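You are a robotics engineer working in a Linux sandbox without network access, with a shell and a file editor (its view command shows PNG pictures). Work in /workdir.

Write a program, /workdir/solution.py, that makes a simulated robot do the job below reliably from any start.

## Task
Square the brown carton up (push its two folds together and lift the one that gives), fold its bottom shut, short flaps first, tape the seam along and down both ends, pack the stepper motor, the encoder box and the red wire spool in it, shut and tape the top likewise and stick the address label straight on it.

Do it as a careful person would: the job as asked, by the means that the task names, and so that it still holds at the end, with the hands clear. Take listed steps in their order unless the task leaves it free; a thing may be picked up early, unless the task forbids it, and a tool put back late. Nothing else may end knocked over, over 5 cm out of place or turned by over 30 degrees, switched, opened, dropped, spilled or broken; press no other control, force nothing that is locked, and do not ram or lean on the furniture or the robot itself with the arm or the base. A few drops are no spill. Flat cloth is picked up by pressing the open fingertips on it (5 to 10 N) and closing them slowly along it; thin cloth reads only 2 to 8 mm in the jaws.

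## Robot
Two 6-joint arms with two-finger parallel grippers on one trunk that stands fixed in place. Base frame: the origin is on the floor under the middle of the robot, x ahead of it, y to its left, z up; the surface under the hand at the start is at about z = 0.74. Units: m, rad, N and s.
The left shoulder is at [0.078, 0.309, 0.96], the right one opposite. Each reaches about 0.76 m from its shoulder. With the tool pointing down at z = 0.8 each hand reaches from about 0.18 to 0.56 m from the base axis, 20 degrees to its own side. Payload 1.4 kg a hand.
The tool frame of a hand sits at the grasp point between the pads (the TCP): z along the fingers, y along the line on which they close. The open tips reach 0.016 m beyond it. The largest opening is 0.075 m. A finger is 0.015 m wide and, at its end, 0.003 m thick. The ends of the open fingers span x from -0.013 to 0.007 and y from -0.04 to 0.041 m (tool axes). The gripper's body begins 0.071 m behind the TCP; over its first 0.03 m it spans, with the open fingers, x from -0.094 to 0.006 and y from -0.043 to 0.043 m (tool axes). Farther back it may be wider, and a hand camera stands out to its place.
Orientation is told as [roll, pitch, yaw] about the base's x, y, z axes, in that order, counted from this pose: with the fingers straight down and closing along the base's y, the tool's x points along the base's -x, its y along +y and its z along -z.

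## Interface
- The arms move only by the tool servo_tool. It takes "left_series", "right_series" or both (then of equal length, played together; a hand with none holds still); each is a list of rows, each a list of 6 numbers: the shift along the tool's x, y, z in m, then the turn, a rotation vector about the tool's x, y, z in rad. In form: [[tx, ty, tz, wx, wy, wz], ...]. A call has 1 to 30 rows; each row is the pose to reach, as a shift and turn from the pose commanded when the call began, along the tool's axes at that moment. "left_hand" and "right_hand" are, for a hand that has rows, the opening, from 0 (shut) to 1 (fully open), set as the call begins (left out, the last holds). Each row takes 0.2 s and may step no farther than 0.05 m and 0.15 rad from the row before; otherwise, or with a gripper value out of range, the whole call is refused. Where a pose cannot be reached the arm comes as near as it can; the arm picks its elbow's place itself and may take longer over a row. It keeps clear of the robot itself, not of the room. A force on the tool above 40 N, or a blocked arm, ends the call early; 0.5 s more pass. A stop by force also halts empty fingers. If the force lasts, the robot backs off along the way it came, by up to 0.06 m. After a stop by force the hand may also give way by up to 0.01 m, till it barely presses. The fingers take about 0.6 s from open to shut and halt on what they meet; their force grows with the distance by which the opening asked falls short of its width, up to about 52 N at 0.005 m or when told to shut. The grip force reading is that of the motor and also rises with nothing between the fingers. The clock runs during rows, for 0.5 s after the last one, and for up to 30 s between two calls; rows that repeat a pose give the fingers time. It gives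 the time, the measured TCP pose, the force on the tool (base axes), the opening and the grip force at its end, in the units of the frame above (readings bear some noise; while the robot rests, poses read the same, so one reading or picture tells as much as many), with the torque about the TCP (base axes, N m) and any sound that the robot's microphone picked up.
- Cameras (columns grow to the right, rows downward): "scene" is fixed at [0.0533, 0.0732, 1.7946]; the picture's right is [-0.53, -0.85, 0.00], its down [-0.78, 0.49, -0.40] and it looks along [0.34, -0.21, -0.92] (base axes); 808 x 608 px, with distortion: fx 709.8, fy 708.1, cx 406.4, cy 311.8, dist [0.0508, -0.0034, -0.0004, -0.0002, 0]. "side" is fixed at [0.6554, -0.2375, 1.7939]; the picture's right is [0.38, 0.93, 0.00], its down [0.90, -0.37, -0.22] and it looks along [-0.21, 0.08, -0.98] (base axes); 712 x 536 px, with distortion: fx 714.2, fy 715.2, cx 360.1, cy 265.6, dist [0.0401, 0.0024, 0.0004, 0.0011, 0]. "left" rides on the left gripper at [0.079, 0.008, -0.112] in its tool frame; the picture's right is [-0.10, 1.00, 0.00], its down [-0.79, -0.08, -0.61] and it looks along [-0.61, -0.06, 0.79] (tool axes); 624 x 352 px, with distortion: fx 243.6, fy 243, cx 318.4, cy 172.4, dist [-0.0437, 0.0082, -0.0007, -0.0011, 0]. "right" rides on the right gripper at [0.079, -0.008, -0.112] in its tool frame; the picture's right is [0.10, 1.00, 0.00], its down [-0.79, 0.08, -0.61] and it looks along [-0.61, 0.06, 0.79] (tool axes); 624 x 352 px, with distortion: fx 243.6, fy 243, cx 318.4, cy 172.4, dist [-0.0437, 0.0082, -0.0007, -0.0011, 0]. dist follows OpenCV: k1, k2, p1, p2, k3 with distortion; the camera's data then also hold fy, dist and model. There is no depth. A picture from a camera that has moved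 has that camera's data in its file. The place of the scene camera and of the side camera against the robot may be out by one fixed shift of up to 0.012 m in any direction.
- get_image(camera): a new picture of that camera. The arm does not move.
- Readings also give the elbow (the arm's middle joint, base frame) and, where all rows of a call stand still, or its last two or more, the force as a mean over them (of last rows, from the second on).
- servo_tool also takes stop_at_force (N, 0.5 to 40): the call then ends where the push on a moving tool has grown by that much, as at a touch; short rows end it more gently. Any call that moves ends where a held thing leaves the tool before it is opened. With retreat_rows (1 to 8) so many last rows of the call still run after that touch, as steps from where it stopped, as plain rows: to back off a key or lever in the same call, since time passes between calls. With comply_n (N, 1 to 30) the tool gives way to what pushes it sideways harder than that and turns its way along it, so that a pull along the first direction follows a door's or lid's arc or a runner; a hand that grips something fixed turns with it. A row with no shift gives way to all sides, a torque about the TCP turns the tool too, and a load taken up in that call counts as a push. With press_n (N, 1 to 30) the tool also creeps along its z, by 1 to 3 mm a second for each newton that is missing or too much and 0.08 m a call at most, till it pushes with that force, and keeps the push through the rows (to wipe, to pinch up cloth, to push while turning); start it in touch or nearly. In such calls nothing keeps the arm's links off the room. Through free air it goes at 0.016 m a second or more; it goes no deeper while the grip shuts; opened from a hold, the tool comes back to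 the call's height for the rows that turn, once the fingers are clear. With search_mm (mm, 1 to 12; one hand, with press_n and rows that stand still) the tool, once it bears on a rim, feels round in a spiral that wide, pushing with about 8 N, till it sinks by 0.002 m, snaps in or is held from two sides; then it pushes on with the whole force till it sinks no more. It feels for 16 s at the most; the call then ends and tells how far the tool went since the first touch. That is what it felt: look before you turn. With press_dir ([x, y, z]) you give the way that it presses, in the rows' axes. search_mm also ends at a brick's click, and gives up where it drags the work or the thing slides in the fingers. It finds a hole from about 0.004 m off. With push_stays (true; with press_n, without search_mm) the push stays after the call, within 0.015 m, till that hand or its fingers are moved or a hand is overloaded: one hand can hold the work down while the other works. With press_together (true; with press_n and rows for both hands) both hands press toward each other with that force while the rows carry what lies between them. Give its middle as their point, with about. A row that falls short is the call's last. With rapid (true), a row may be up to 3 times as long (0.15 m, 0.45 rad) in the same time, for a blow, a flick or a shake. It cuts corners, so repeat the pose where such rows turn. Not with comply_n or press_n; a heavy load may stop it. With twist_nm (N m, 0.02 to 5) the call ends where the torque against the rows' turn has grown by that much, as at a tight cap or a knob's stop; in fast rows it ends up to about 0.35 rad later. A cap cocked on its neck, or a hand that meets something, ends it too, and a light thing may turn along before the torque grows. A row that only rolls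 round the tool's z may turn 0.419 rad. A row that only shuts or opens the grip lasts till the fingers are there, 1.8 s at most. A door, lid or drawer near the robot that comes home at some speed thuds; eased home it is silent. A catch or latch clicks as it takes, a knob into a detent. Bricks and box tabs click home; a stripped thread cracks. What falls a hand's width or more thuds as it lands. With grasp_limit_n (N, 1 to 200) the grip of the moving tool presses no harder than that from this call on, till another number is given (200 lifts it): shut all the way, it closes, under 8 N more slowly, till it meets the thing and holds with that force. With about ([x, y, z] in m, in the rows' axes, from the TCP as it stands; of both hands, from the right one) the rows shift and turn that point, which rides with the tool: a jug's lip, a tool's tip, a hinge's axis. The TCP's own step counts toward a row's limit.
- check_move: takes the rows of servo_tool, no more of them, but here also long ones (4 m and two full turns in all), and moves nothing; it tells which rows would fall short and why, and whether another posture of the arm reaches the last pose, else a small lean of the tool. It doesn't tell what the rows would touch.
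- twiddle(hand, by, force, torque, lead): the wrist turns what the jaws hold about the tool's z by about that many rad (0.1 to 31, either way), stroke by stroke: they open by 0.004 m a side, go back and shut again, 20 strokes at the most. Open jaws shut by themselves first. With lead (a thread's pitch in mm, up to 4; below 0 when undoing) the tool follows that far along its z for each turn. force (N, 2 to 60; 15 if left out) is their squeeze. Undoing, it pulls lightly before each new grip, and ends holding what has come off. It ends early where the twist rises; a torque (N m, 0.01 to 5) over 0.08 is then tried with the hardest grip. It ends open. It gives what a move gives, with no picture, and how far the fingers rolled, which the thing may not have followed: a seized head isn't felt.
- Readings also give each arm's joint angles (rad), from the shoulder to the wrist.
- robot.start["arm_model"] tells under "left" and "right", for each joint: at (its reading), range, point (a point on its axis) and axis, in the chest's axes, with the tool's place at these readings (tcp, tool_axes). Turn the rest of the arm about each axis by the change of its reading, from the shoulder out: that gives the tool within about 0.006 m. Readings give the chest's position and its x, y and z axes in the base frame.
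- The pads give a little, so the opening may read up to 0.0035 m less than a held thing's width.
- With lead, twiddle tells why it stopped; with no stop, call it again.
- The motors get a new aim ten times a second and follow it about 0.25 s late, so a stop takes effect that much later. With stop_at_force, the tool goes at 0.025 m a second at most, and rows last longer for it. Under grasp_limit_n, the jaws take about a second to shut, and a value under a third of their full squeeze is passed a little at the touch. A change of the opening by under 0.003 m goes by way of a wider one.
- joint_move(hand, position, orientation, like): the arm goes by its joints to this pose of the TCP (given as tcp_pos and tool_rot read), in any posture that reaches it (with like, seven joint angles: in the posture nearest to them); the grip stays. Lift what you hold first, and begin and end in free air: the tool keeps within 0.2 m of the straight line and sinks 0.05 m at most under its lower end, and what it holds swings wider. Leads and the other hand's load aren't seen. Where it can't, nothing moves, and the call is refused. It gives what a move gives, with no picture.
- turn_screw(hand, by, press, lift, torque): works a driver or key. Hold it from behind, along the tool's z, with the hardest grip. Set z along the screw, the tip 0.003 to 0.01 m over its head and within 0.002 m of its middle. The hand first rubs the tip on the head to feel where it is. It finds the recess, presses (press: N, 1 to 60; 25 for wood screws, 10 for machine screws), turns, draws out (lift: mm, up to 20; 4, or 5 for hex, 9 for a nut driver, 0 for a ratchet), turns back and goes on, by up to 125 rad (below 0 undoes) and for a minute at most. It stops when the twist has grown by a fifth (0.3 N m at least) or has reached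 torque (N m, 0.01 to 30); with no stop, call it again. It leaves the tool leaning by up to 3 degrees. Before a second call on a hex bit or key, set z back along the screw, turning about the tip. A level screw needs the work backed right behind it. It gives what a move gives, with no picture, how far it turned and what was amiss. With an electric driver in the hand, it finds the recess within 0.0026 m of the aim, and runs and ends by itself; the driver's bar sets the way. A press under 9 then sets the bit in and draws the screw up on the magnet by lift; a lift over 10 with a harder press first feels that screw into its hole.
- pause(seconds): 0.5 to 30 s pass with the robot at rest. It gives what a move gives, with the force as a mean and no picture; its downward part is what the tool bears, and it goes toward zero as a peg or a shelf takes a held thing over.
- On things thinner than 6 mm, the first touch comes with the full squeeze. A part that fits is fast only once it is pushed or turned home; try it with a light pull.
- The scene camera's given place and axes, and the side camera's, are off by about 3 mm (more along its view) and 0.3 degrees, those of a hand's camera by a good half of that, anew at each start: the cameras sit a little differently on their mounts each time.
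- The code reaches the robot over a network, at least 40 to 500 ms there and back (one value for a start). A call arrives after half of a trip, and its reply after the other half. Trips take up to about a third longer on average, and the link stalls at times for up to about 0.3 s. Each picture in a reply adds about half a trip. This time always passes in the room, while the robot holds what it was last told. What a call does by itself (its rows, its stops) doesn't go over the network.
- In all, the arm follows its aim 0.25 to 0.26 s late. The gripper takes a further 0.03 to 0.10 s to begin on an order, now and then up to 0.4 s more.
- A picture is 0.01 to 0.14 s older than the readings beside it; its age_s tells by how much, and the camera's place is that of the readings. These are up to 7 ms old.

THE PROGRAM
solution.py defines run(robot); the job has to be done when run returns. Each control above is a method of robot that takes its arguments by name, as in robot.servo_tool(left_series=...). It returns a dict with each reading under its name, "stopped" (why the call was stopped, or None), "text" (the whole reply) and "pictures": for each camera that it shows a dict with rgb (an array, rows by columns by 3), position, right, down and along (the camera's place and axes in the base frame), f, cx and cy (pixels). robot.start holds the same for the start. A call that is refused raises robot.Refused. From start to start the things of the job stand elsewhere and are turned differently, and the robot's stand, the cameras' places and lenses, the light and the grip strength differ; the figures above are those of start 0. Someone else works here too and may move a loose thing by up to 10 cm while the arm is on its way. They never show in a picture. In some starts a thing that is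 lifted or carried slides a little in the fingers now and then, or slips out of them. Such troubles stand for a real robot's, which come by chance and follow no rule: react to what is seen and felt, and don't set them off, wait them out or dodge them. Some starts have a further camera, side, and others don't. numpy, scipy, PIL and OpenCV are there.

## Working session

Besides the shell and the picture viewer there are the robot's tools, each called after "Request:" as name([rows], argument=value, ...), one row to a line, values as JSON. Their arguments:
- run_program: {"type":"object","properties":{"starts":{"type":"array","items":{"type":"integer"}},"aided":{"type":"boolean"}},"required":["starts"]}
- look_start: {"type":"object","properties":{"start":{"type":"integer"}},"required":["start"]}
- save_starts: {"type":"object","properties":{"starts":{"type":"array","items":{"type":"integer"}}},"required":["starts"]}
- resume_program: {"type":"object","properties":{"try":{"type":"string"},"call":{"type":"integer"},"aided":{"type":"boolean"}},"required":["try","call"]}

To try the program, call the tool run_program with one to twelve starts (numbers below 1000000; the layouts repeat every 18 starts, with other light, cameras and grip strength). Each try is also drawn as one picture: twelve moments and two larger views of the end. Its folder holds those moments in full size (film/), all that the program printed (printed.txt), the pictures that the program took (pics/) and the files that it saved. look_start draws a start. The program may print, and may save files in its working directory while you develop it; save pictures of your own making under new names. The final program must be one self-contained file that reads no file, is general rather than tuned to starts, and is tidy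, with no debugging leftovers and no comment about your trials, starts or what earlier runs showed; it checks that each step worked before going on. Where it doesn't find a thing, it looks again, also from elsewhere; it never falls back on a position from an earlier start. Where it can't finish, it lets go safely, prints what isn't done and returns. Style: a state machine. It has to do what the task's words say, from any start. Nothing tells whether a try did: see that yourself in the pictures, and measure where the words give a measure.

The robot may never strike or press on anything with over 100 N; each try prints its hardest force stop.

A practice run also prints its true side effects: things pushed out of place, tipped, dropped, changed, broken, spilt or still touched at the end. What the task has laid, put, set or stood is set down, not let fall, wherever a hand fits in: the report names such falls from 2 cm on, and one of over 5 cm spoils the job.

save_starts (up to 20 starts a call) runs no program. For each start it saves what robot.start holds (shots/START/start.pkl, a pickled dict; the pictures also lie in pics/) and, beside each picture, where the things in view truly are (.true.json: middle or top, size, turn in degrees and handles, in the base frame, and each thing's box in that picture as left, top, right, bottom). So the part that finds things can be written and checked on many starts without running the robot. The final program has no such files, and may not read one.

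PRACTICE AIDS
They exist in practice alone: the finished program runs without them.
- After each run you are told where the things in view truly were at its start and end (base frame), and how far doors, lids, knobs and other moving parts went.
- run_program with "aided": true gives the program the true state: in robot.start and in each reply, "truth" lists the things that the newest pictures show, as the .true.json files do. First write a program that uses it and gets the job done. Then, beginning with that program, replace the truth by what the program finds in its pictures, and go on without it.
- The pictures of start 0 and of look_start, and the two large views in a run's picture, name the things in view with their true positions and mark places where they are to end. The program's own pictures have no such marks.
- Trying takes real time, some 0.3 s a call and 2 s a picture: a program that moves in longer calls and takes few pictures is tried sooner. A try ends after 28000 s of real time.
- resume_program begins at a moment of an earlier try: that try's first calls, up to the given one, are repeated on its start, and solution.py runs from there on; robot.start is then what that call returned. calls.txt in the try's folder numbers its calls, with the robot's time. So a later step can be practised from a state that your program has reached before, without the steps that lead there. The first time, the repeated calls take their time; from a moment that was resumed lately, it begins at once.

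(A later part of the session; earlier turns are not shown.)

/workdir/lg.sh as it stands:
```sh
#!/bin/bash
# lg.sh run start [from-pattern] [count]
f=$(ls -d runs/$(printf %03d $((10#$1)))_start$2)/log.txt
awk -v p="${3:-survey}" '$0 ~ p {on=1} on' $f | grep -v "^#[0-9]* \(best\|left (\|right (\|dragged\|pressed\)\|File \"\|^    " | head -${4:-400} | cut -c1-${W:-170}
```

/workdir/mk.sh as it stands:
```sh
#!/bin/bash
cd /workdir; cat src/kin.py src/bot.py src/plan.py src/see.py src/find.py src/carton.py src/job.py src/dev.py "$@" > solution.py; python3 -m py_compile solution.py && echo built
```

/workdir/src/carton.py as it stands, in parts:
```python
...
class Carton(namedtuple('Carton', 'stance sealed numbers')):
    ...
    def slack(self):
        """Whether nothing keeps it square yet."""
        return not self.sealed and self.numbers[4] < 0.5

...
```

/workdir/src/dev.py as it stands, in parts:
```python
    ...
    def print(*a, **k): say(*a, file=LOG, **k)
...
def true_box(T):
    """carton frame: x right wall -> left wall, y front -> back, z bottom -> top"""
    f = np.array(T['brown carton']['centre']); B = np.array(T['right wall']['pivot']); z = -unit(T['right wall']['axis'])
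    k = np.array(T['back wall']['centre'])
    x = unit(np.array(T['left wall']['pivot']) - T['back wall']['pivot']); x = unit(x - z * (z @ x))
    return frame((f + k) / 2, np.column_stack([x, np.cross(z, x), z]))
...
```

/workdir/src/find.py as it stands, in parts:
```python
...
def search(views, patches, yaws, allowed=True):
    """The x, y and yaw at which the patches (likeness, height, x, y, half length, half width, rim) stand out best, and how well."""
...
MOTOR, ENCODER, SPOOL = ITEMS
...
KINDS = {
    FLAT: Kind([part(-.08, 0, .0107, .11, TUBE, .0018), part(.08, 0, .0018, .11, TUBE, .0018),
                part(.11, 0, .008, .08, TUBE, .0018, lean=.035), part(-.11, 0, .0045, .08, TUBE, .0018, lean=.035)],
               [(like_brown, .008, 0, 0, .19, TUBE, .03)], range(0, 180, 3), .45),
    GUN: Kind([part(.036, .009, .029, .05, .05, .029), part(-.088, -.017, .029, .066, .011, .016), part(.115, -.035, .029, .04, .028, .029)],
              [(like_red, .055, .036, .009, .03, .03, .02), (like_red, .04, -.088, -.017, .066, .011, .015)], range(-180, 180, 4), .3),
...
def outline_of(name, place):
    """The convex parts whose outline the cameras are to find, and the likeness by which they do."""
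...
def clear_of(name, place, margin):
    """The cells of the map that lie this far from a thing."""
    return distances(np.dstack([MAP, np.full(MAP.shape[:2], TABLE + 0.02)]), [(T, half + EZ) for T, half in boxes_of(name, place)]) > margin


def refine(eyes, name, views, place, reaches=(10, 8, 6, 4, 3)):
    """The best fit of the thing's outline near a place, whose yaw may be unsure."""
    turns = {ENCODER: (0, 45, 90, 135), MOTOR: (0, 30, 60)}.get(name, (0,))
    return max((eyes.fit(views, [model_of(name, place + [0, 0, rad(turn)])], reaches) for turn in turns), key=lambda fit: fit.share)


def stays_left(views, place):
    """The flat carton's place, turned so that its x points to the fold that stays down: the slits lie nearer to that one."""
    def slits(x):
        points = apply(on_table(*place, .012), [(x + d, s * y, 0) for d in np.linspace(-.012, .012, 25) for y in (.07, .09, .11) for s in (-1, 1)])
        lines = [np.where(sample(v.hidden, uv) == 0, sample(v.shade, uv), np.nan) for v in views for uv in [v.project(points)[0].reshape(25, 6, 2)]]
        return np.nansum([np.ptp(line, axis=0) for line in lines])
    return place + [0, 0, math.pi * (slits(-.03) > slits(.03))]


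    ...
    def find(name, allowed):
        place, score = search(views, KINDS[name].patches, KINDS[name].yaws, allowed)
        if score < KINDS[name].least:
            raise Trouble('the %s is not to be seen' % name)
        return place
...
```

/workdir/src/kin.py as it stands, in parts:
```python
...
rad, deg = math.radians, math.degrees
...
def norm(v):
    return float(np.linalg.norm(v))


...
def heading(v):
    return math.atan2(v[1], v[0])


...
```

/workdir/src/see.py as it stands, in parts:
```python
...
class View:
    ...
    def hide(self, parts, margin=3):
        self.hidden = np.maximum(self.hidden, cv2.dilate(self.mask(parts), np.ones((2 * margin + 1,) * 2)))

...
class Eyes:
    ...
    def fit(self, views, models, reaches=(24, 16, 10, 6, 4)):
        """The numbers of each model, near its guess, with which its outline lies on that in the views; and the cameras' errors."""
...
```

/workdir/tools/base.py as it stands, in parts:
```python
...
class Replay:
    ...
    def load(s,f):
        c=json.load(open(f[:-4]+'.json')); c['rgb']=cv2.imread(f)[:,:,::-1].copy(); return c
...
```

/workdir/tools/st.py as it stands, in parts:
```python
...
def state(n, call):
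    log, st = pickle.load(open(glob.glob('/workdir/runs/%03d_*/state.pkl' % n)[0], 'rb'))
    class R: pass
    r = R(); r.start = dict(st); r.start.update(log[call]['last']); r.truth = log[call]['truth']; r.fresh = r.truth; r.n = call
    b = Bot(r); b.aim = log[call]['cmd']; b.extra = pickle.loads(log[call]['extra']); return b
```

View /workdir/v/b.png

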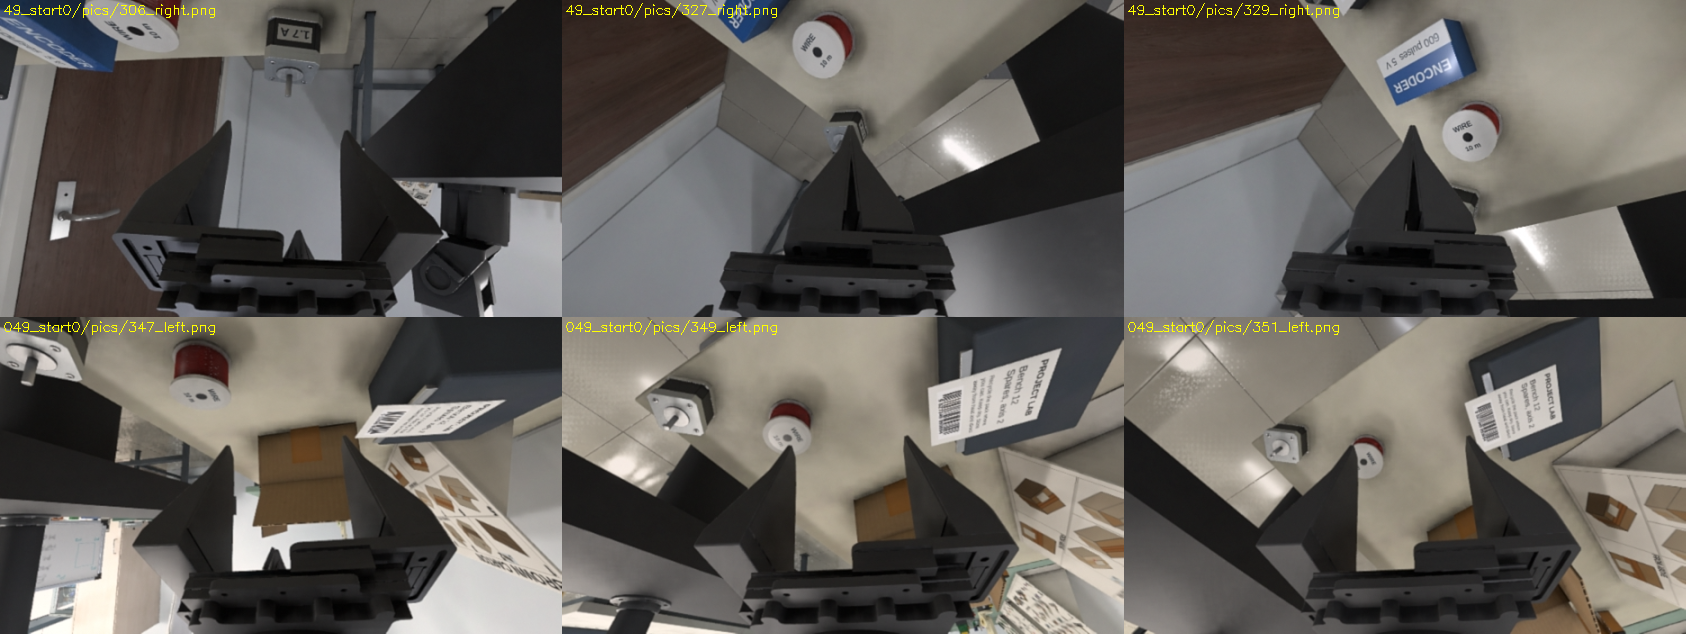

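View /workdir/v/a.png

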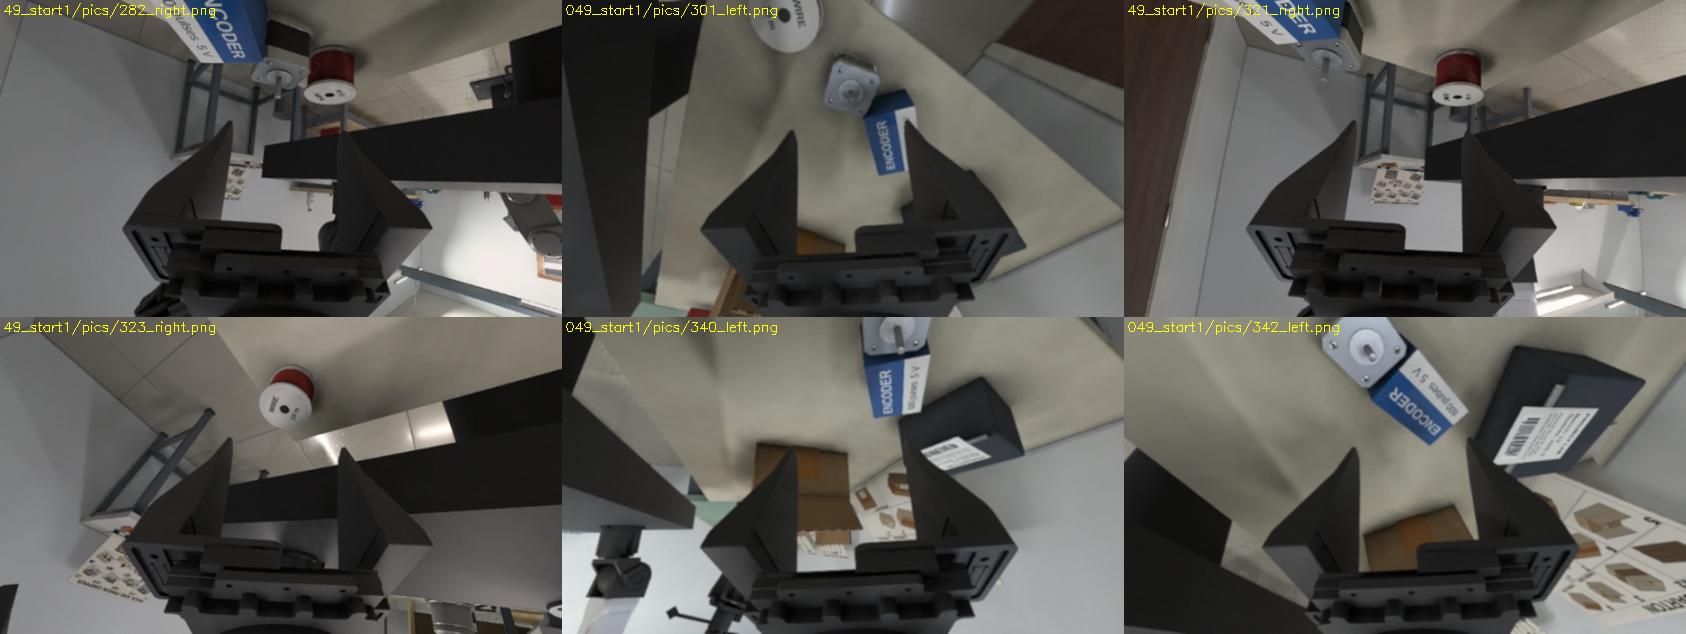

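```bash
cd /workdir && cat src/see.py
```

```text
CARD_COLOUR = 0.21, 0.29


@lru_cache(None)
def edges(*half):
    return V(*[np.roll([t, a, b], k) for k in range(3) for t in np.linspace(-1, 1, 2 + int(half[k] / 0.02)) for a in (-1, 1) for b in (-1, 1)]) * half


def solid(T, *half):
    """Points along the edges of a box."""
    return apply(T, edges(*half))


def solids(boxes):
    return [solid(inv(where), *half) for where, half in boxes]


def drum(T, radius, half):
    """Points on the rims of a cylinder that stands along z."""
    a = np.linspace(0, 2 * math.pi, 25)[1:]
    return apply(T, [(radius * math.cos(t), radius * math.sin(t), z) for t in a for z in (-half, half)])


def own_hand(opening):
    """Fingers and body of the hand in its tool frame."""
    blade = [(.008, .017, .004), (-.009, .017, .004), (-.046, -.027, .014), (-.096, -.047, .024), (-.096, -.06, .024), (.008, -.06, .024)]
    fingers = [np.array([(x, s * (opening / 2 + y), z) for x, z, thick in blade for y in (-.001, thick)]) for s in (-1, 1)]
    return fingers + [solid(frame([-.044, 0, -.069]), .052, .058, .014)]


def sample(image, uv):
    uv = np.asarray(uv, np.float32)
    return cv2.remap(image, uv[..., 0], uv[..., 1], cv2.INTER_LINEAR, borderMode=cv2.BORDER_REPLICATE)


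class View:
    """A picture without its distortion, and what the robot itself hides in it."""

    def __init__(self, camera, picture, angles=None):
        self.camera, self.angles = camera, angles
        self.K = np.array([[picture['f'], 0, picture['cx']], [0, picture.get('fy', picture['f']), picture['cy']], [0, 0, 1]])
        dist = np.array(picture.get('dist', np.zeros(5)), float)
        self.rgb = cv2.undistort(picture['rgb'], self.K, dist)
        self.hidden = (cv2.undistort(np.full(self.rgb.shape[:2], 255, np.uint8), self.K, dist) < 250).astype(np.float32)
        self.hidden[[0, -1]] = self.hidden[:, [0, -1]] = 1
        self.pose = self.told = frame(picture['position'], np.array([picture['right'], picture['down'], picture['along']]).T)
        log = np.log(cv2.GaussianBlur(self.rgb.astype(np.float32), (0, 0), 0.6) + 4)
        self.colour = np.dstack([log[..., 0] - log[..., 1], log[..., 1] - log[..., 2], log.mean(2)])
        self.balance(np.zeros(2))

    def balance(self, cast):
        """Redness, warmth and shade (against the table's), without the camera's colour cast."""
        self.red = self.colour[..., 0] - cast[0]
        self.warm = self.red + self.colour[..., 1] - cast[1]
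        table = (abs(self.warm - 0.13) < 0.05) & (self.hidden == 0)
        self.shade = (np.percentile(self.colour[..., 2][table], 70) if table.sum() > 2000 else 5.1) - self.colour[..., 2]

    def project(self, points):
        p = apply(inv(self.pose), points)
        return (p / np.maximum(p[..., 2:], 0.005)) @ self.K[:2].T, p[..., 2]

    def pull(self, points, normals):
        """By how many pixels along its normal each point's image moves for a metre of the point's own motion."""
        p = apply(inv(self.pose), points)
        g = normals * self.K.diagonal()[:2] / p[:, 2:]
        return np.c_[g, -(g * p[:, :2]).sum(1) / p[:, 2]] @ self.pose[:3, :3].T

    def hull(self, points):
        """The points of a convex part that make its outline, by number, and their pixels."""
        uv, depth = self.project(points)
        ahead = np.flatnonzero(depth > 0.015)
        if len(ahead) < 3:
            return ahead[:0], uv[:0]
        order = ahead[cv2.convexHull(uv[ahead].astype(np.float32), returnPoints=False)[:, 0]]
        return order, uv[order]

    def mask(self, parts):
        mask = np.zeros(self.hidden.shape, np.uint8)
        for uv in (self.hull(part)[1] for part in parts):
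            if len(uv):
                cv2.fillConvexPoly(mask, np.round(16 * uv).astype(np.int32), 1, shift=4)
        return mask

    def hide(self, parts, margin=3):
        self.hidden = np.maximum(self.hidden, cv2.dilate(self.mask(parts), np.ones((2 * margin + 1,) * 2)))

    def hide_balls(self, centres, radii):
        for (u, v), depth, radius in zip(*self.project(centres), radii):
            if depth > 2 * radius and abs(u) + abs(v) < 3000:
                cv2.circle(self.hidden, (int(u), int(v)), int(self.K[0, 0] * (radius + 0.018) / depth), 1, -1)

    def outline(self, parts, spacing=5):
        """Places on the outline of the parts: as blends (i, j, t) of their points, with pixels and outward normals."""
        mask, found, first = self.mask(parts).astype(np.float32), [], 0
        for part in parts:
            order, uv = self.hull(part)
            if len(uv) >= 3:
                side = np.roll(uv, -1, 0) - uv
                length = np.maximum(np.linalg.norm(side, axis=1), 1e-6)
                ends = np.cumsum(length)
                along = np.arange(spacing / 2, ends[-1], spacing)
                k = np.searchsorted(ends, along)
                t = 1 - (ends[k] - along) / length[k]
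                i, j = order[k], np.roll(order, -1)[k]
                depth = self.project(part)[1]
                blend = t * depth[i] / (t * depth[i] + (1 - t) * depth[j])
                found.append(np.c_[first + i, first + j, blend, uv[k] + t[:, None] * side[k], side[k, ::-1] * [1, -1] / length[k, None]])
            first += len(part)
        found = np.concatenate(found + [np.zeros((0, 7))])
        if len(found):
            beyond = (found[:, 3:5] + 2.5 * found[:, 5:])[None]
            found = found[(sample(mask, beyond)[0] < 0.3) & (sample(self.hidden, found[None, :, 3:5])[0] == 0)]
        return found

    def borders(self, places, likeness, reach):
        """How far outwards from each place the thing really ends, and how plainly (0 to 1)."""
        width = max(3, reach // 4)
        steps = np.arange(-reach - width, reach + width + 1)
        uv = places[:, None, 3:5] + steps[:, None] * places[:, None, 5:]
        like, hidden = sample(likeness, uv), sample(self.hidden, uv)
        slope = np.arange(-width, width + 1)
        kernel = (-np.sign(slope) * (width + 1 - abs(slope))).astype(np.float32)[None]
        step = cv2.filter2D(like, -1, kernel / kernel.clip(0).sum())[:, width:-width]
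        step *= cv2.blur(hidden, (2 * width + 1, 1))[:, width:-width] < 0.01
        offsets = steps[width:-width]
        best = (step * (1 - 0.4 * (offsets / reach) ** 2)).argmax(1).clip(1, 2 * reach - 1)
        before, peak, after = (step[np.arange(len(step)), best + k] for k in (-1, 0, 1))
        fine = np.clip(0.5 * (after - before) / np.maximum(2 * peak - before - after, 1e-3), -1, 1)
        return offsets[best] + fine, np.clip(2.5 * (peak - 0.2), 0, 1)


class Eyes:
    """The cameras, and what has been learnt of their errors: for each the flaws of its arm, then its own shift and turn."""
    CAMERAS = ('left', 'right', 'scene', 'side')
    ON_HAND = np.r_[np.radians([.8, 1.1, 1.1, 1.5, 1.8, 2, .6, .9, 1]), .005, .003, .005, rad(.6), [.002] * 3, [.0035] * 3]
    FIXED = np.r_[[1e-4] * FLAWS, [.008] * 3, [.005] * 3]
    SLACK = np.radians([.13, .22, .1, .2, .32, .25])
    EACH, ALL = FLAWS + 6, 4 * (FLAWS + 6)

    def __init__(self, bot):
        self.bot = bot
        self.fixed = [c for c in ('scene', 'side') if c in bot.robot.start['pictures']]
        self.errors = np.zeros(self.ALL)
        self.doubt = np.diag(np.r_[self.ON_HAND, self.ON_HAND, self.FIXED, self.FIXED] ** 2)
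        self.cast = {camera: np.zeros(2) for camera in self.CAMERAS}
        self.mount = {side: inv(bot.reading(side)) @ View(side, bot.robot.start['pictures'][side]).told for side in SIDES}

    def slot(self, camera):
        return self.EACH * self.CAMERAS.index(camera) + np.arange(self.EACH)

    def shoot(self, camera):
        bot = self.bot
        picture = bot.robot.get_image(camera=camera)['pictures'][camera]
        view = View(camera, picture, bot.read_angles(camera) if camera in SIDES else None)
        if camera in SIDES:
            view.hide([apply(bot.reading(camera), part) for part in own_hand(bot.opening(camera))])
        else:
            view.hide(solids(TRUNK[:1]))
        view.balance(self.cast[camera])
        view.pose = self.place(view, np.r_[self.errors[self.slot(camera)], np.zeros(6)])
        for side in SIDES:
            if side != camera:
                arm, q = bot.arm[side], bot.angles(side)
                shoulder, elbow = arm.joints(q)[:2]
                view.hide_balls(*Limb(arm, bot.opening(side)).body(q))
                view.hide_balls(np.linspace(shoulder - .08 * EZ, elbow, 9), [.045] * 9)
        return view

    def place(self, view, errors):
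        """Where the camera truly was, given its errors and then the play of the joints in that posture; also for a stack of such."""
        pose, shift, turn, slack = view.told, *np.split(errors[..., FLAWS:], [3, 6], -1)
        if view.angles is not None:
            arm = self.bot.arm[view.camera]
            pose = arm.pose(view.angles + errors[..., :FLAWS] @ arm.slips(view.angles).T + slack) @ inv(arm.pose(view.angles)) @ pose
        return pose @ frame(shift, Rotation.from_rotvec(turn).as_matrix())

    def fit(self, views, models, reaches=(24, 16, 10, 6, 4)):
        """The numbers of each model, near its guess, with which its outline lies on that in the views; and the cameras' errors."""
        ends = np.cumsum([0] + [len(model.guess) for model in models])
        n, m = ends[-1], ends[-1] + self.ALL
        prior = np.concatenate([model.guess for model in models] + [self.errors, np.zeros(6 * len(views))])
        weight = np.diag(np.concatenate([model.spread for model in models] + [np.ones(self.ALL), np.tile(self.SLACK, len(views))]) ** -2.0)
        weight[n:m, n:m] = np.linalg.inv(self.doubt)
        columns = [np.r_[n + self.slot(v.camera), m + 6 * k + np.arange(6)] for k, v in enumerate(views)]
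        likes = [[model.likeness(view).astype(np.float32) for view in views] for model in models]
        x = prior.copy()
        for reach in reaches:
            rows, nudges = [(np.zeros((0, len(x))), *np.zeros((3, 0)))], []
            for view, own in zip(views, columns):
                view.pose, *nudged = self.place(view, x[own] + 1e-5 * np.eye(len(own) + 1, len(own), -1))
                nudges.append((view.pose @ np.linalg.inv(nudged) - np.eye(4))[:, :3] / 1e-5)
            for k, model in enumerate(models):
                numbers = x[ends[k]:ends[k + 1]]
                parts = model.shape(numbers)
                points = np.concatenate(parts)
                motion = np.stack([np.concatenate(model.shape(numbers + d)) - points for d in 1e-4 * np.eye(len(numbers))], -1) / 1e-4
                for view, own, like, nudged in zip(views, columns, likes[k], nudges):
                    places = view.outline(parts)
                    if len(places):
                        i, j, t = places[:, 0].astype(int), places[:, 1].astype(int), places[:, 2:3]
                        p = (1 - t) * points[i] + t * points[j]
                        pull = view.pull(p, places[:, 5:])
                        J = np.zeros((len(p), len(x)))
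                        J[:, ends[k]:ends[k + 1]] = np.einsum('pi,pin->pn', pull, (1 - t[..., None]) * motion[i] + t[..., None] * motion[j])
                        J[:, own] = (pull[:, :, None] * np.c_[p, np.ones(len(p))][:, None]).reshape(-1, 12) @ nudged.reshape(-1, 12).T
                        rows.append((J, *view.borders(places, like, reach), np.full(len(p), k)))
            J, offset, plain, whose = (np.concatenate(column) for column in zip(*rows))
            change = np.zeros(len(x))
            for scale in np.geomspace(reach, max(0.7, reach / 6), 6):
                w = plain / (1 + ((J @ change - offset) / scale) ** 2) ** 2 / (2 + 0.2 * scale) ** 2
                information = (J.T * w) @ J + weight
                change = np.linalg.solve(information, (J.T * w) @ offset - weight @ (x - prior))
            x += change
        for view, own in zip(views, columns):
            view.pose = self.place(view, x[own])
        good = (np.abs(J @ change - offset) < 2) & (plain > 0.2)
        doubt = np.linalg.inv(information)
        return Fit(x[:n], min(good[whose == k].sum() / max(np.sum(whose == k), 20) for k in range(len(models))), np.sqrt(doubt.diagonal()[:n]),
                   x[n:m], doubt[n:m, n:m], {v.camera: x[own][-6:] for v, own in zip(views, columns)})

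    def learn(self, fit):
        """Keeps the errors; an arm that has just looked also keeps half of the play that its last view showed."""
        self.errors, self.doubt = fit.errors, fit.doubt
        for side in SIDES:
            self.bot.flaws[side] = self.errors[self.slot(side)][:FLAWS]
            self.bot.flaws[side][:6] += 0.5 * fit.slack.get(side, 0)

    def balance(self, views, card):
        """Each camera's colour cast, from points that lie on cardboard."""
        for camera in {view.camera for view in views}:
            own = [view for view in views if view.camera == camera]
            seen = np.concatenate([sample(v.colour, uv)[0][sample(v.hidden, uv)[0] == 0] for v in own for uv in [v.project(card)[0][None]]])
            if len(seen) > 10:
                self.cast[camera] = np.clip(np.median(seen, 0)[:2] - CARD_COLOUR, -0.12, 0.12)
            for view in own:
                view.balance(self.cast[camera])

    def vantage(self, side, target, Rs, distance):
        """Poses of the hand from which its camera sees the target in the free band above the fingers."""
        camera = self.mount[side]
        ahead = camera[:3, 3] + distance * camera[:3, :3] @ unit(V(0, np.interp(distance, (0.22, 0.3), (-0.37, -0.2)), 1))
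        return frame(target - Rs @ ahead, Rs)


Model = namedtuple('Model', 'shape likeness guess spread')
Fit = namedtuple('Fit', 'numbers share spread errors doubt slack')
```

```bash
cd /workdir && ls tools exp runs | tr '\n' ' ' | cut -c1-2500; nproc; free -g | head -2
```

```text
exp: a1.py a2.py a3.py b1.py b2.py e1.py e10.py e11.py e12.py e13.py e14.py e15.py e16.py e17.py e18.py e19.py e2.py e20.py e21.py e22.py e23.py e24.py e25.py e26.py e27.py e3.py e4.py e5.py e6.py e7.py e9.py l1.py l2.py lib.py s1.py s2.py w.py  runs: 002_start10 003_start10 004_start10 005_start10 006_start10 007_start10 008_start10 010_start10 011_start10 012_start10 013_start10 014_start10 015_start10 016_start10 017_start10 018_start10 019_start10 020_start10 021_start10 022_start10 023_start10 024_start10 025_start10 026_start10 027_start10 028_start13 028_start5 028_start9 029_start0 029_start1 029_start11 029_start12 029_start15 029_start16 029_start3 029_start4 029_start6 029_start7 029_start8 029_start9 030_start11 030_start16 030_start6 030_start7 030_start9 031_start13 032_start13 033_start0 033_start10 033_start17 033_start6 034_start0 034_start10 034_start11 034_start17 035_start1 035_start11 035_start12 035_start7 036_start0 036_start11 036_start12 036_start8 037_start0 037_start3 037_start8 038_start0 038_start10 038_start3 039_start0 039_start10 039_start3 040_start0 040_start10 040_start3 041_start0 041_start10 041_start3 042_start0 042_start10 042_start3 043_start0 043_start10 043_start3 044_start10 044_start3 044_start8 045_start3 046_start3 046_start5 047_start10 047_start3 047_start5 048_start10 048_start3 048_start5 049_start0 049_start1 049_start2 049_start4 049_start6  tools: all.sh base.py c1.py cal1.py cal2.py cal3.py cal4.py cal5.py cal6.py cam.py f1.py f2.py f3.py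 fitbox.py g1.py g2.py g3.py gunpos.py gunslip.py k.py k1.py k2.py k3.py k4.py k8.py lay.py maps.py mont.py off.py orth.py ov.py p10.py p9.py pics.py s1.py s2.py s3.py s4.py sim.py simx.py st.py t1.py t10.py t2.py t3.py t4.py t5.py t6.py t7.py t8.py t9.py vis.py 
2
               total        used        free      shared  buff/cache   available
Mem:               3           0           3           0           0           3
```

```bash
cd /workdir && cat tools/base.py; cat > tools/grasps.py <<'E'
import pickle,glob,re,sys,numpy as np
for r in sorted(glob.glob('runs/0[34]*')+glob.glob('runs/0[5-9]*')):
    if int(r[5:8])<int(sys.argv[1]): continue
    try: L=open(r+'/log.txt').read().split('\n'); s=pickle.load(open(r+'/state.pkl','rb'))['log']
    except Exception: continue
    last=None
    for i,l in enumerate(L):
        m=re.match(r'#(\d+) take (\w+) (.*?) \((.*?)\) \((.*?)\) (\S+)',l)
        if m: last=m; fit=[x for x in L[i-3:i] if ' fit ' in x][-1:]
        g=re.match(r'#(\d+) gripped (\S+) (\S+)',l)
        if g and last:
            n0,n=int(last[1]),int(g[1]); name=last[3]
            c=lambda k,nm=name:np.array(s[k]['truth'].get(nm,{}).get('centre',[0,0,0]))
            others=[o for o in('stepper motor','encoder box','red wire spool') if o!=name]
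            print(r[5:].replace('_start','/'),last[2][0],name[:3],'(%s)'%last[4],last[6],fit[0].split('share')[1][:18] if fit else '','open',g[2],g[3],'moved',(1e3*(c(n)-c(n0)))[:2].round().astype(int),'F' if name in s[n]['fresh'] else '-','near',[int(1e3*np.linalg.norm(c(n0,o)-c(n0))) for o in others],[int(1e3*np.linalg.norm(c(n,o)-c(n0,o))) for o in others])
            last=None
E
python3 tools/grasps.py 44
```

```text
import os,sys,glob,pickle,json,time
for f in ('kin','bot','plan','see','find','carton','job'): exec(open('/workdir/src/%s.py'%f).read())
np.set_printoptions(precision=3,suppress=True,linewidth=220)
class Fake:
    Refused=KeyError
    def __init__(s,start): s.start=start
def shot(s): return pickle.load(open(f'/workdir/shots/{s}/start.pkl','rb'))
def describe(T):
    z = T[:3, 2]; y = heading(z); t = math.acos(-z[2]); r = rotvec(tilted(y, t).T @ T[:3, :3])[2]
    return '(%d %d %d)' % (deg(y), deg(t), deg(r))
def draw(view,parts,col=(0,255,0),im=None,gain=None):
    if im is None:
        im=view.rgb[:,:,::-1].astype(np.float32); im=np.clip(im*(gain or 130/im.mean()),0,255); im[view.hidden>0]=im[view.hidden>0]*.7+[60,0,0]; im=im.astype(np.uint8).copy()
    if len(parts):
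        for p in view.outline(parts,3): cv2.circle(im,(int(round(p[3])),int(round(p[4]))),0,col,-1)
    return im
def sheet(ims,cols,scale=1,name='/workdir/v/a.png'):
    h=max(i.shape[0] for i in ims); w=max(i.shape[1] for i in ims)
    ims=[cv2.copyMakeBorder(i,0,h-i.shape[0],0,w-i.shape[1],0) for i in ims]; ims+=[ims[0]*0]*(-len(ims)%cols)
    cv2.imwrite(name,cv2.resize(np.vstack([np.hstack(ims[i:i+cols]) for i in range(0,len(ims),cols)]),None,fx=scale,fy=scale,interpolation=cv2.INTER_AREA if scale<1 else cv2.INTER_CUBIC))
def label(im,t): return cv2.putText(im,str(t),(3,16),0,.6,(0,255,255),2)
exec(open('/workdir/src/dev.py').read())
class Replay:
    """Rebuilds the views of a try: r=Replay(30,9); r.views(tag)"""
    Refused=KeyError
    def __init__(s,n,start=None):
        s.dir=glob.glob('/workdir/runs/%03d_start%s'%(n,'*' if start is None else start))[0]; s.d=pickle.load(open(s.dir+'/state.pkl','rb'))
        s.no=int(s.dir.split('start')[-1]); s.files=sorted(f for f in glob.glob(s.dir+'/pics/*.png') if '/000_' not in f)
        s.start=dict(s.d['start']); s.start['pictures']=s.d.get('pictures') or {f.split('_')[-1][:-4]:s.load(f) for f in glob.glob(s.dir+'/pics/000_*.png')}
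        s.bot=Bot(s); s.eyes=Eyes(s.bot); s.truth=s.d['log'][max(s.d['log'])]['truth']
    def load(s,f):
        c=json.load(open(f[:-4]+'.json')); c['rgb']=cv2.imread(f)[:,:,::-1].copy(); return c
    def get_image(s,camera): return dict(pictures={camera:s.load(s.file)})
    def view(s,k):
        n,cam,tag=s.d['pics'][k]; s.file=s.files[k]; assert cam in s.file.split('/')[-1]
        s.bot.now=s.d['log'][n]['now']; v=s.eyes.shoot(cam); v.n=n; v.tag=tag; v.truth=s.d['log'][n]['truth']; return v
    def views(s,*tags): return [s.view(k) for k,p in enumerate(s.d['pics']) if not tags or p[2] in tags]
044/10 r ste (25 44 0) 0.694  0.69 err 13,4,1  open 0.042 0,0,2 moved [0 0] F near [374, 194] [0, 0]
044/3 l red (0 0 96) 0.742  1.00 err -4,3,0  open 0.051 1,-1,0 moved [1 0] F near [121, 114] [0, 0]
044/8 l ste (-104 7 0) 0.742  0.65 err -4,-4,-1 open 0.042 1,1,0 moved [-2  0] F near [116, 126] [0, 0]
046/3 l red (0 0 98) 0.742  1.00 err -3,2,0  open 0.051 1,0,0 moved [2 0] F near [121, 114] [0, 0]
046/5 l red (-47 32 0) 0.742  0.51 err -3,-9,0  open 0.051 -1,2,0 moved [-1 -2] F near [171, 186] [0, 0]
047/10 r ste (26 44 0) 0.694  0.69 err 13,4,2  open 0.042 0,-3,-1 moved [0 0] F near [374, 194] [0, 0]
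047/3 l red (0 0 104) 0.742  1.00 err -3,2,0  open 0.051 0,-1,-1 moved [1 0] F near [121, 114] [0, 0]
047/5 l red (-51 32 0) 0.742  0.54 err -2,-9,0  open 0.051 -3,2,-2 moved [-2  0] F near [171, 186] [0, 0]
048/10 r ste (36 44 0) 0.694  0.60 err 20,5,11  open 0.042 0,0,0 moved [ 0 -2] F near [374, 194] [0, 0]
048/10 r ste (99 48 0) 0.755  0.50 err 2,10,1  open 0.042 0,-1,-1 moved [-2 -1] F near [85, 126] [0, 0]
048/10 l enc (66 40 0) 0.559  0.77 err -5,-2,1  open 0.048 0,-2,-1 moved [-1  0] F near [324, 206] [0, 0]
048/10 l red (-13 36 0) 0.726  0.46 err 8,-2,0  open 0.051 -1,-3,0 moved [-2 -4] F near [272, 402] [0, 0]
048/10 r red (61 15 0) 0.582  0.69 err 6,2,0  open 0.051 2,0,1 moved [-1  0] F near [158, 282] [0, 0]
048/10 r tap (25 4 0) 0.945  0.91 err 7,-2,1  open 0.022 -1,2,0 moved [0 0] - near [836, 880, 845] [0, 0, 0]
048/3 l red (0 0 94) 0.742  0.98 err -3,2,0  open 0.051 0,0,0 moved [1 0] F near [121, 114] [0, 0]
048/3 r ste (87 48 0) 0.729  0.78 err 2,10,-3  open 0.042 2,0,0 moved [1 0] F near [162, 177] [0, 0]
048/5 l red (-50 32 0) 0.742  0.55 err -3,-10,0 open 0.051 -1,1,1 moved [-1 -1] F near [171, 186] [0, 0]
049/0 l red (0 0 110) 0.742  1.00 err -6,3,0  open 0.051 -2,0,1 moved [1 0] F near [238, 111] [0, 0]
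049/0 l enc (0 0 27) 0.742  0.96 err -9,3,0  open 0.048 0,0,-1 moved [0 0] F near [160, 97] [0, 0]
049/0 r ste (73 48 0) 0.667  0.47 err -9,9,0  open 0.042 -1,1,1 moved [0 0] F near [181, 109] [0, 0]
049/0 r ste (64 48 0) 0.624  0.48 err 149,-48, open 0.048 1,2,2 moved [0 0] F near [171, 105] [5, 0]
049/1 l red (88 4 -180) 0.716  0.98 err -4,4,0  open 0.051 0,-1,1 moved [2 0] F near [114, 112] [0, 0]
049/1 l enc (-120 32 0) 0.742  0.82 err -3,3,0  open 0.048 2,-2,-1 moved [ 3 -2] F near [106, 87] [0, 0]
049/1 r ste (107 40 0) 0.256  0.51 err -5,18,-1 open 0.000 -1,19,26 moved [5 0] F near [71, 62] [4, 43]
049/1 l ste (-78 19 0) 0.724  0.60 err -6,7,-1  open 0.000 23,-10,23 moved [35 16] F near [70, 76] [13, 0]
049/1 r ste (82 48 0) 0.651  0.60 err -125,14, open 0.051 0,1,3 moved [0 0] F near [62, 128] [0, 2]
049/1 l enc (-52 36 0) 0.743  0.77 err -5,7,1  open 0.048 1,-1,-1 moved [2 2] F near [62, 268] [0, 0]
049/1 l red (0 0 -9) 0.742  0.45 err -23,324, open 0.045 4,-1,-1 moved [0 0] F near [320, 143] [3, 0]
049/1 r red (80 11 0) 0.649  0.43 err -127,126 open 0.044 0,3,-2 moved [0 0] F near [177, 143] [3, 0]
049/2 l red (0 0 120) 0.742  1.00 err 2,-4,0  open 0.051 -1,2,-2 moved [-2  1] F near [255, 145] [0, 0]
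049/2 l enc (-41 7 0) 0.742  0.92 err 5,-1,0  open 0.048 2,-1,0 moved [0 0] F near [124, 101] [0, 0]
049/4 l red (0 0 103) 0.742  1.00 err 5,0,0  open 0.000 -1,-1,0 moved [68 45] F near [293, 142] [0, 0]
049/4 l red (-95 11 0) 0.742  0.54 err 6,-2,0  open 0.051 0,0,1 moved [2 0] F near [252, 65] [0, 0]
049/4 l enc (-31 24 0) 0.742  1.00 err -1,4,0  open 0.048 1,-2,1 moved [-1 -1] F near [264, 120] [0, 0]
```

```bash
cd /workdir && for r in runs/04[3-9]*; do echo -n "${r:5}: "; awk '/^== /{st=$4} /fold_long/{exit} (st=="stand_up"||st=="fold_short") && /released| short |fit carton/{ if ($0~/fit carton/) {match($0,/\[[^]]*\]/); s=substr($0,RSTART+1,RLENGTH-2); split(s,a," "); printf "fit(%s) ",a[1]} else {match($0,/rw:[0-9]+/); w=RSTART?substr($0,RSTART+3,RLENGTH-3):"="; if ($2=="short") {match($0,/lb:[0-9]+ rb:[0-9]+/); printf "SHORT[%s] ", substr($0,RSTART,RLENGTH)}; printf "%s ", w}}' $r/log.txt | cut -c1-190; echo; done | grep -v '^$'
```

```text
043_start0: 56 fit(-33) 93 fit(3) SHORT[lb:125 rb:133] 89 fit(-1) 
043_start10: 93 fit(4) SHORT[lb:132 rb:135] 87 fit(-2) 
043_start3: 92 fit(3) SHORT[lb:123 rb:140] 88 fit(-2) 
044_start10: 94 fit(5) SHORT[lb:132 rb:136] 89 fit(-1) 
044_start3: 93 fit(4) SHORT[lb:127 rb:141] 89 fit(-1) 
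044_start8: 
045_start3: 
046_start3: 94 fit(4) SHORT[lb:126 rb:139] 91 fit(0) 
046_start5: 92 fit(2) SHORT[lb:131 rb:137] 91 fit(1) 
047_start10: 
047_start3: 
047_start5: 
048_start10: 94 fit(4) SHORT[lb:135 rb:138] 89 fit(-1) 
048_start3: 88 fit(-1) SHORT[lb:128 rb:140] 87 fit(-2) 
048_start5: 91 fit(2) SHORT[lb:132 rb:142] 91 fit(2) 
049_start0: 97 fit(7) 68 fit(-3) fit(-8) fit(-7) fit(-7) fit(-1) SHORT[lb:129 rb:130] 87 fit(-2) 
049_start1: 94 fit(5) SHORT[lb:131 rb:142] 91 fit(0) 
049_start2: 90 fit(2) SHORT[lb:131 rb:140] 88 fit(-1) 
049_start4: 90 fit(0) SHORT[lb:125 rb:140] 89 fit(-1) 
049_start6: 82 fit(-7) 97 fit(6) 68 fit(-20) 98 fit(7) 70 fit(-13) 97 fit(7) 71 fit(-12) 96 fit(6) 70 
```

```bash
cd /workdir && cat > tools/tapeyaw.py <<'E'
import pickle,glob,re,sys,numpy as np
exec(open('/workdir/tools/base.py').read())
for r in sorted(glob.glob('runs/0[4-9]*')):
    if int(r[5:8])<int(sys.argv[1]): continue
    try: L=open(r+'/log.txt').read().split('\n'); s=pickle.load(open(r+'/state.pkl','rb'))['log']
    except Exception: continue
    def at(n):
        B=true_box(s[n]['truth']); x=B[:3,0]*np.sign(B[1,0]); return '%d,%d,%d'%(1e3*B[0,3],1e3*B[1,3],deg(heading(x)))
    o=''
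    for l in L:
        m=re.match(r'#(\d+) (held|beside \||taped|roll aim 100|roll aim 12\d,-30)',l)
        if m:
            o+=' %s %s'%(m[2][:5],at(int(m[1])))
            if m[2]=='taped': print(r[5:],o,l.split('|')[0][10:]); o=''
E
python3 tools/tapeyaw.py 48
```

```text
048_start10  held 427,-153,128 besid 425,-155,128 roll  425,-154,128 taped 431,-159,129  3 1 1 
048_start10  held 429,-160,130 besid 429,-161,130 roll  429,-161,130 taped 435,-163,132  2 0 1 
048_start10  held 433,-165,133 besid 433,-165,133 roll  433,-165,133 taped 433,-165,133  13 0 1 
048_start10  held 430,-155,126 besid 430,-155,126 roll  430,-155,126 taped 430,-155,126  17 2 1 
048_start10  held 430,-155,126 besid 430,-155,126 roll  430,-155,126 taped 431,-155,126  16 2 1 
048_start10  held 431,-155,126 besid 431,-155,126 roll  431,-155,126 taped 431,-155,127  18 2 1 
048_start3  held 434,-155,125 besid 434,-156,125 roll  434,-155,125 taped 434,-156,125  13 0 1 
048_start3  held 438,-156,125 besid 437,-157,125 roll  437,-157,125 taped 476,-152,142  13 0 1 
049_start0  held 433,-165,127 besid 433,-165,127 roll  433,-165,127 roll  433,-165,127 taped 433,-165,127  [(2, 0), (7, 0), (3, 0)] 52 
049_start1  held 377,-162,121 besid 378,-162,121 roll  378,-162,122 roll  383,-163,123 taped 383,-163,124  [(3, 0), (9, 0), (3, 0)] 52 
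049_start1  held 384,-161,122 besid 384,-161,122 roll  384,-161,122 roll  384,-161,122 taped 384,-161,122  [(3, 0), (8, 0), (4, 0)] 52 
049_start4  held 431,-155,128 besid 431,-155,128 roll  431,-155,128 roll  464,-150,143 taped 464,-150,143  [(2, 0), (9, 0), (3, 0)] 52 
```

```bash
cd /workdir && W=130 ./lg.sh 49 4 "roll aim 90" 14; W=130 ./lg.sh 49 0 "roll aim 90" 14; grep -h "beside (" runs/049*/log.txt | cut -c1-60
```

```text
#197 roll aim 90,16 lean 46 at 87,6,14 F -3,2,2 err -2,4,-1 rip|=
#198 roll aim 100,16 lean 42 at 101,0,15 F -2,2,-2 err 0,4,-3 rip|=
#199 roll aim 108,16 lean 36 at 119,-6,13 F -3,2,-2 err -2,3,-3 |=
#200 roll aim 112,14 lean 36 at 126,-8,3 F 1,-1,-3 err 0,3,-3 |=
#201 roll aim 116,12 lean 36 at 127,-5,-4 F 3,-2,-4 err 1,3,-4 |=
#202 roll aim 126,-12 lean 28 at 103,19,-3 F 5,0,-1 err 1,2,-2 rip|C413,-214,866 y-37 t90 bb:90 fb:90 lb:90 rb:90 rw:87 
#203 roll aim 126,-30 lean 28 at 106,10,-23 F 5,2,-1 err 0,2,-2 rip|=
#204 roll aim 126,-40 lean 28 at 107,4,-37 F 2,3,-2 err 0,2,-2 |=
#205 roll aim 126,-48 lean 28 at 108,2,-47 F 5,2,-2 err 0,2,-2 rip|=
#206 roll aim 126,-45 lean 42 at 108,-3,-52 F 1,-1,-9 err 1,3,-3 |=
#207 NOTE heard: snap
#207 roll aim 126,-45 lean 52 at 109,-6,-49 F 3,-1,-5 err 2,3,-5 snap|=
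#207 taped [(2, 0), (9, 0), (3, 0)] 52 |l 431,-55,912 lag -15,26,-74 F -1,-2,13 |r 318,27,1032 lag 8,-11,21 F -1,4,-5 |=
#208 roll aim -200,60 lean 80 at -201,-9,56 F -2,-2,-1 err 5,2,-7 |=
#204 roll aim 90,16 lean 46 at 91,3,12 F -3,0,4 err -13,-2,5 rip|=
#205 roll aim 100,16 lean 42 at 102,-1,13 F -2,2,2 err -11,-4,4 |=
#206 roll aim 108,16 lean 36 at 115,-3,13 F -2,1,-3 err -10,-5,3 |=
#207 roll aim 112,14 lean 36 at 121,-5,9 F 0,0,-1 err -10,-5,3 |=
#208 roll aim 116,12 lean 36 at 125,-4,1 F 3,-1,-1 err -9,-5,3 |=
#209 roll aim 120,10 lean 36 at 128,-3,-4 F 1,-1,-3 err -11,-5,2 |=
#210 roll aim 126,-12 lean 28 at 122,5,-13 F 6,1,-1 err -6,-7,6 rip|=
#211 roll aim 126,-30 lean 28 at 123,3,-26 F 5,0,-3 err -7,-8,6 rip|=
#212 roll aim 126,-40 lean 28 at 122,2,-39 F 6,1,-2 err -5,-8,6 |=
#213 roll aim 126,-48 lean 28 at 121,2,-46 F 6,1,-3 err -5,-9,6 rip|=
#214 roll aim 126,-45 lean 42 at 123,-3,-48 F 2,1,-5 err -7,-6,2 |=
#215 NOTE heard: snap
#215 roll aim 126,-45 lean 52 at 124,-3,-45 F 6,-4,-4 err -7,-6,2 snap|=
#215 taped [(2, 0), (7, 0), (3, 0)] 52 |l 423,-58,912 lag -8,19,-73 F 2,0,13 |r 307,29,1037 lag 11,-19,16 F 0,7,-4 |=
#197 beside (-100 75 -45) 0.666 0.096 0.455 |l 417,-148,913 
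#176 beside (-119 68 -119) 0.638 0.089 0.398 |l 371,-149,914
#440 beside (-100 68 -45) 0.818 0.096 0.255 |l 374,-147,838 
#190 beside (-100 68 -45) 1.000 0.099 0.441 |l 420,-144,913 
```

```bash
cd /workdir && cp src/job.py old/job_049.py && cp src/find.py old/find_049.py && grep -n "rec.saves.append" src/dev.py | cut -c180-420 && python3 - <<'E'
import re
s=open('src/find.py').read()
s=s.replace('''def stays_left(''','''def without(views, parts):
    """The views with these parts blanked out."""
    views = [copy.copy(view) for view in views]
    for view in views:
        view.hide(parts, 2)
    return views


def find_items(eyes, views, areas):
    """The fits of the items that the views show in these areas of the map. Two are told by their colours; the motor is what is left."""
    fits, free = {}, True
    for name in sorted(areas, key=(ENCODER, SPOOL, MOTOR).index):
        place, score = search(views, KINDS[name].patches, KINDS[name].yaws, areas[name] & free)
        if score > KINDS[name].least:
            fits[name] = refine(eyes, name, views, place)
            fits[name].slack['score'] = score
            free &= clear_of(name, fits[name].numbers, 0.012)
            views = without(views, outline_of(name, fits[name].numbers))
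    return fits


def stays_left(''')
open('src/find.py','w').write(s)
s=open('src/kin.py').read()
print(s[:700])
E
```

```text
 in b.holding.items()}), b.sent, b.now if 'pictures' not in b.now else {k: v for k, v in b.now.items() if k != 'pictures'}, job.eyes.errors, job.eyes.doubt, job.eyes.cast))))
import math
import re
from contextlib import suppress
from collections import Counter, namedtuple
from functools import lru_cache
import numpy as np
import cv2
from scipy.spatial.distance import cdist
from scipy.spatial.transform import Rotation

rad, deg = math.radians, math.degrees
EX, EY, EZ = np.eye(3)
R_DOWN = np.diag([-1.0, 1.0, -1.0])
SIDES = ('left', 'right')
OTHER = {'left': 'right', 'right': 'left'}
OUT = {'left': 1, 'right': -1}
TABLE = 0.74
OPEN = 0.075


def V(*a):
    return np.array(a, float)


def norm(v):
    return float(np.linalg.norm(v))


def unit(v):
    return np.asarray(v, float) / norm(v)


def wrap(a, period=2 * math.pi):
    return (a + period / 2) % period - perio
```

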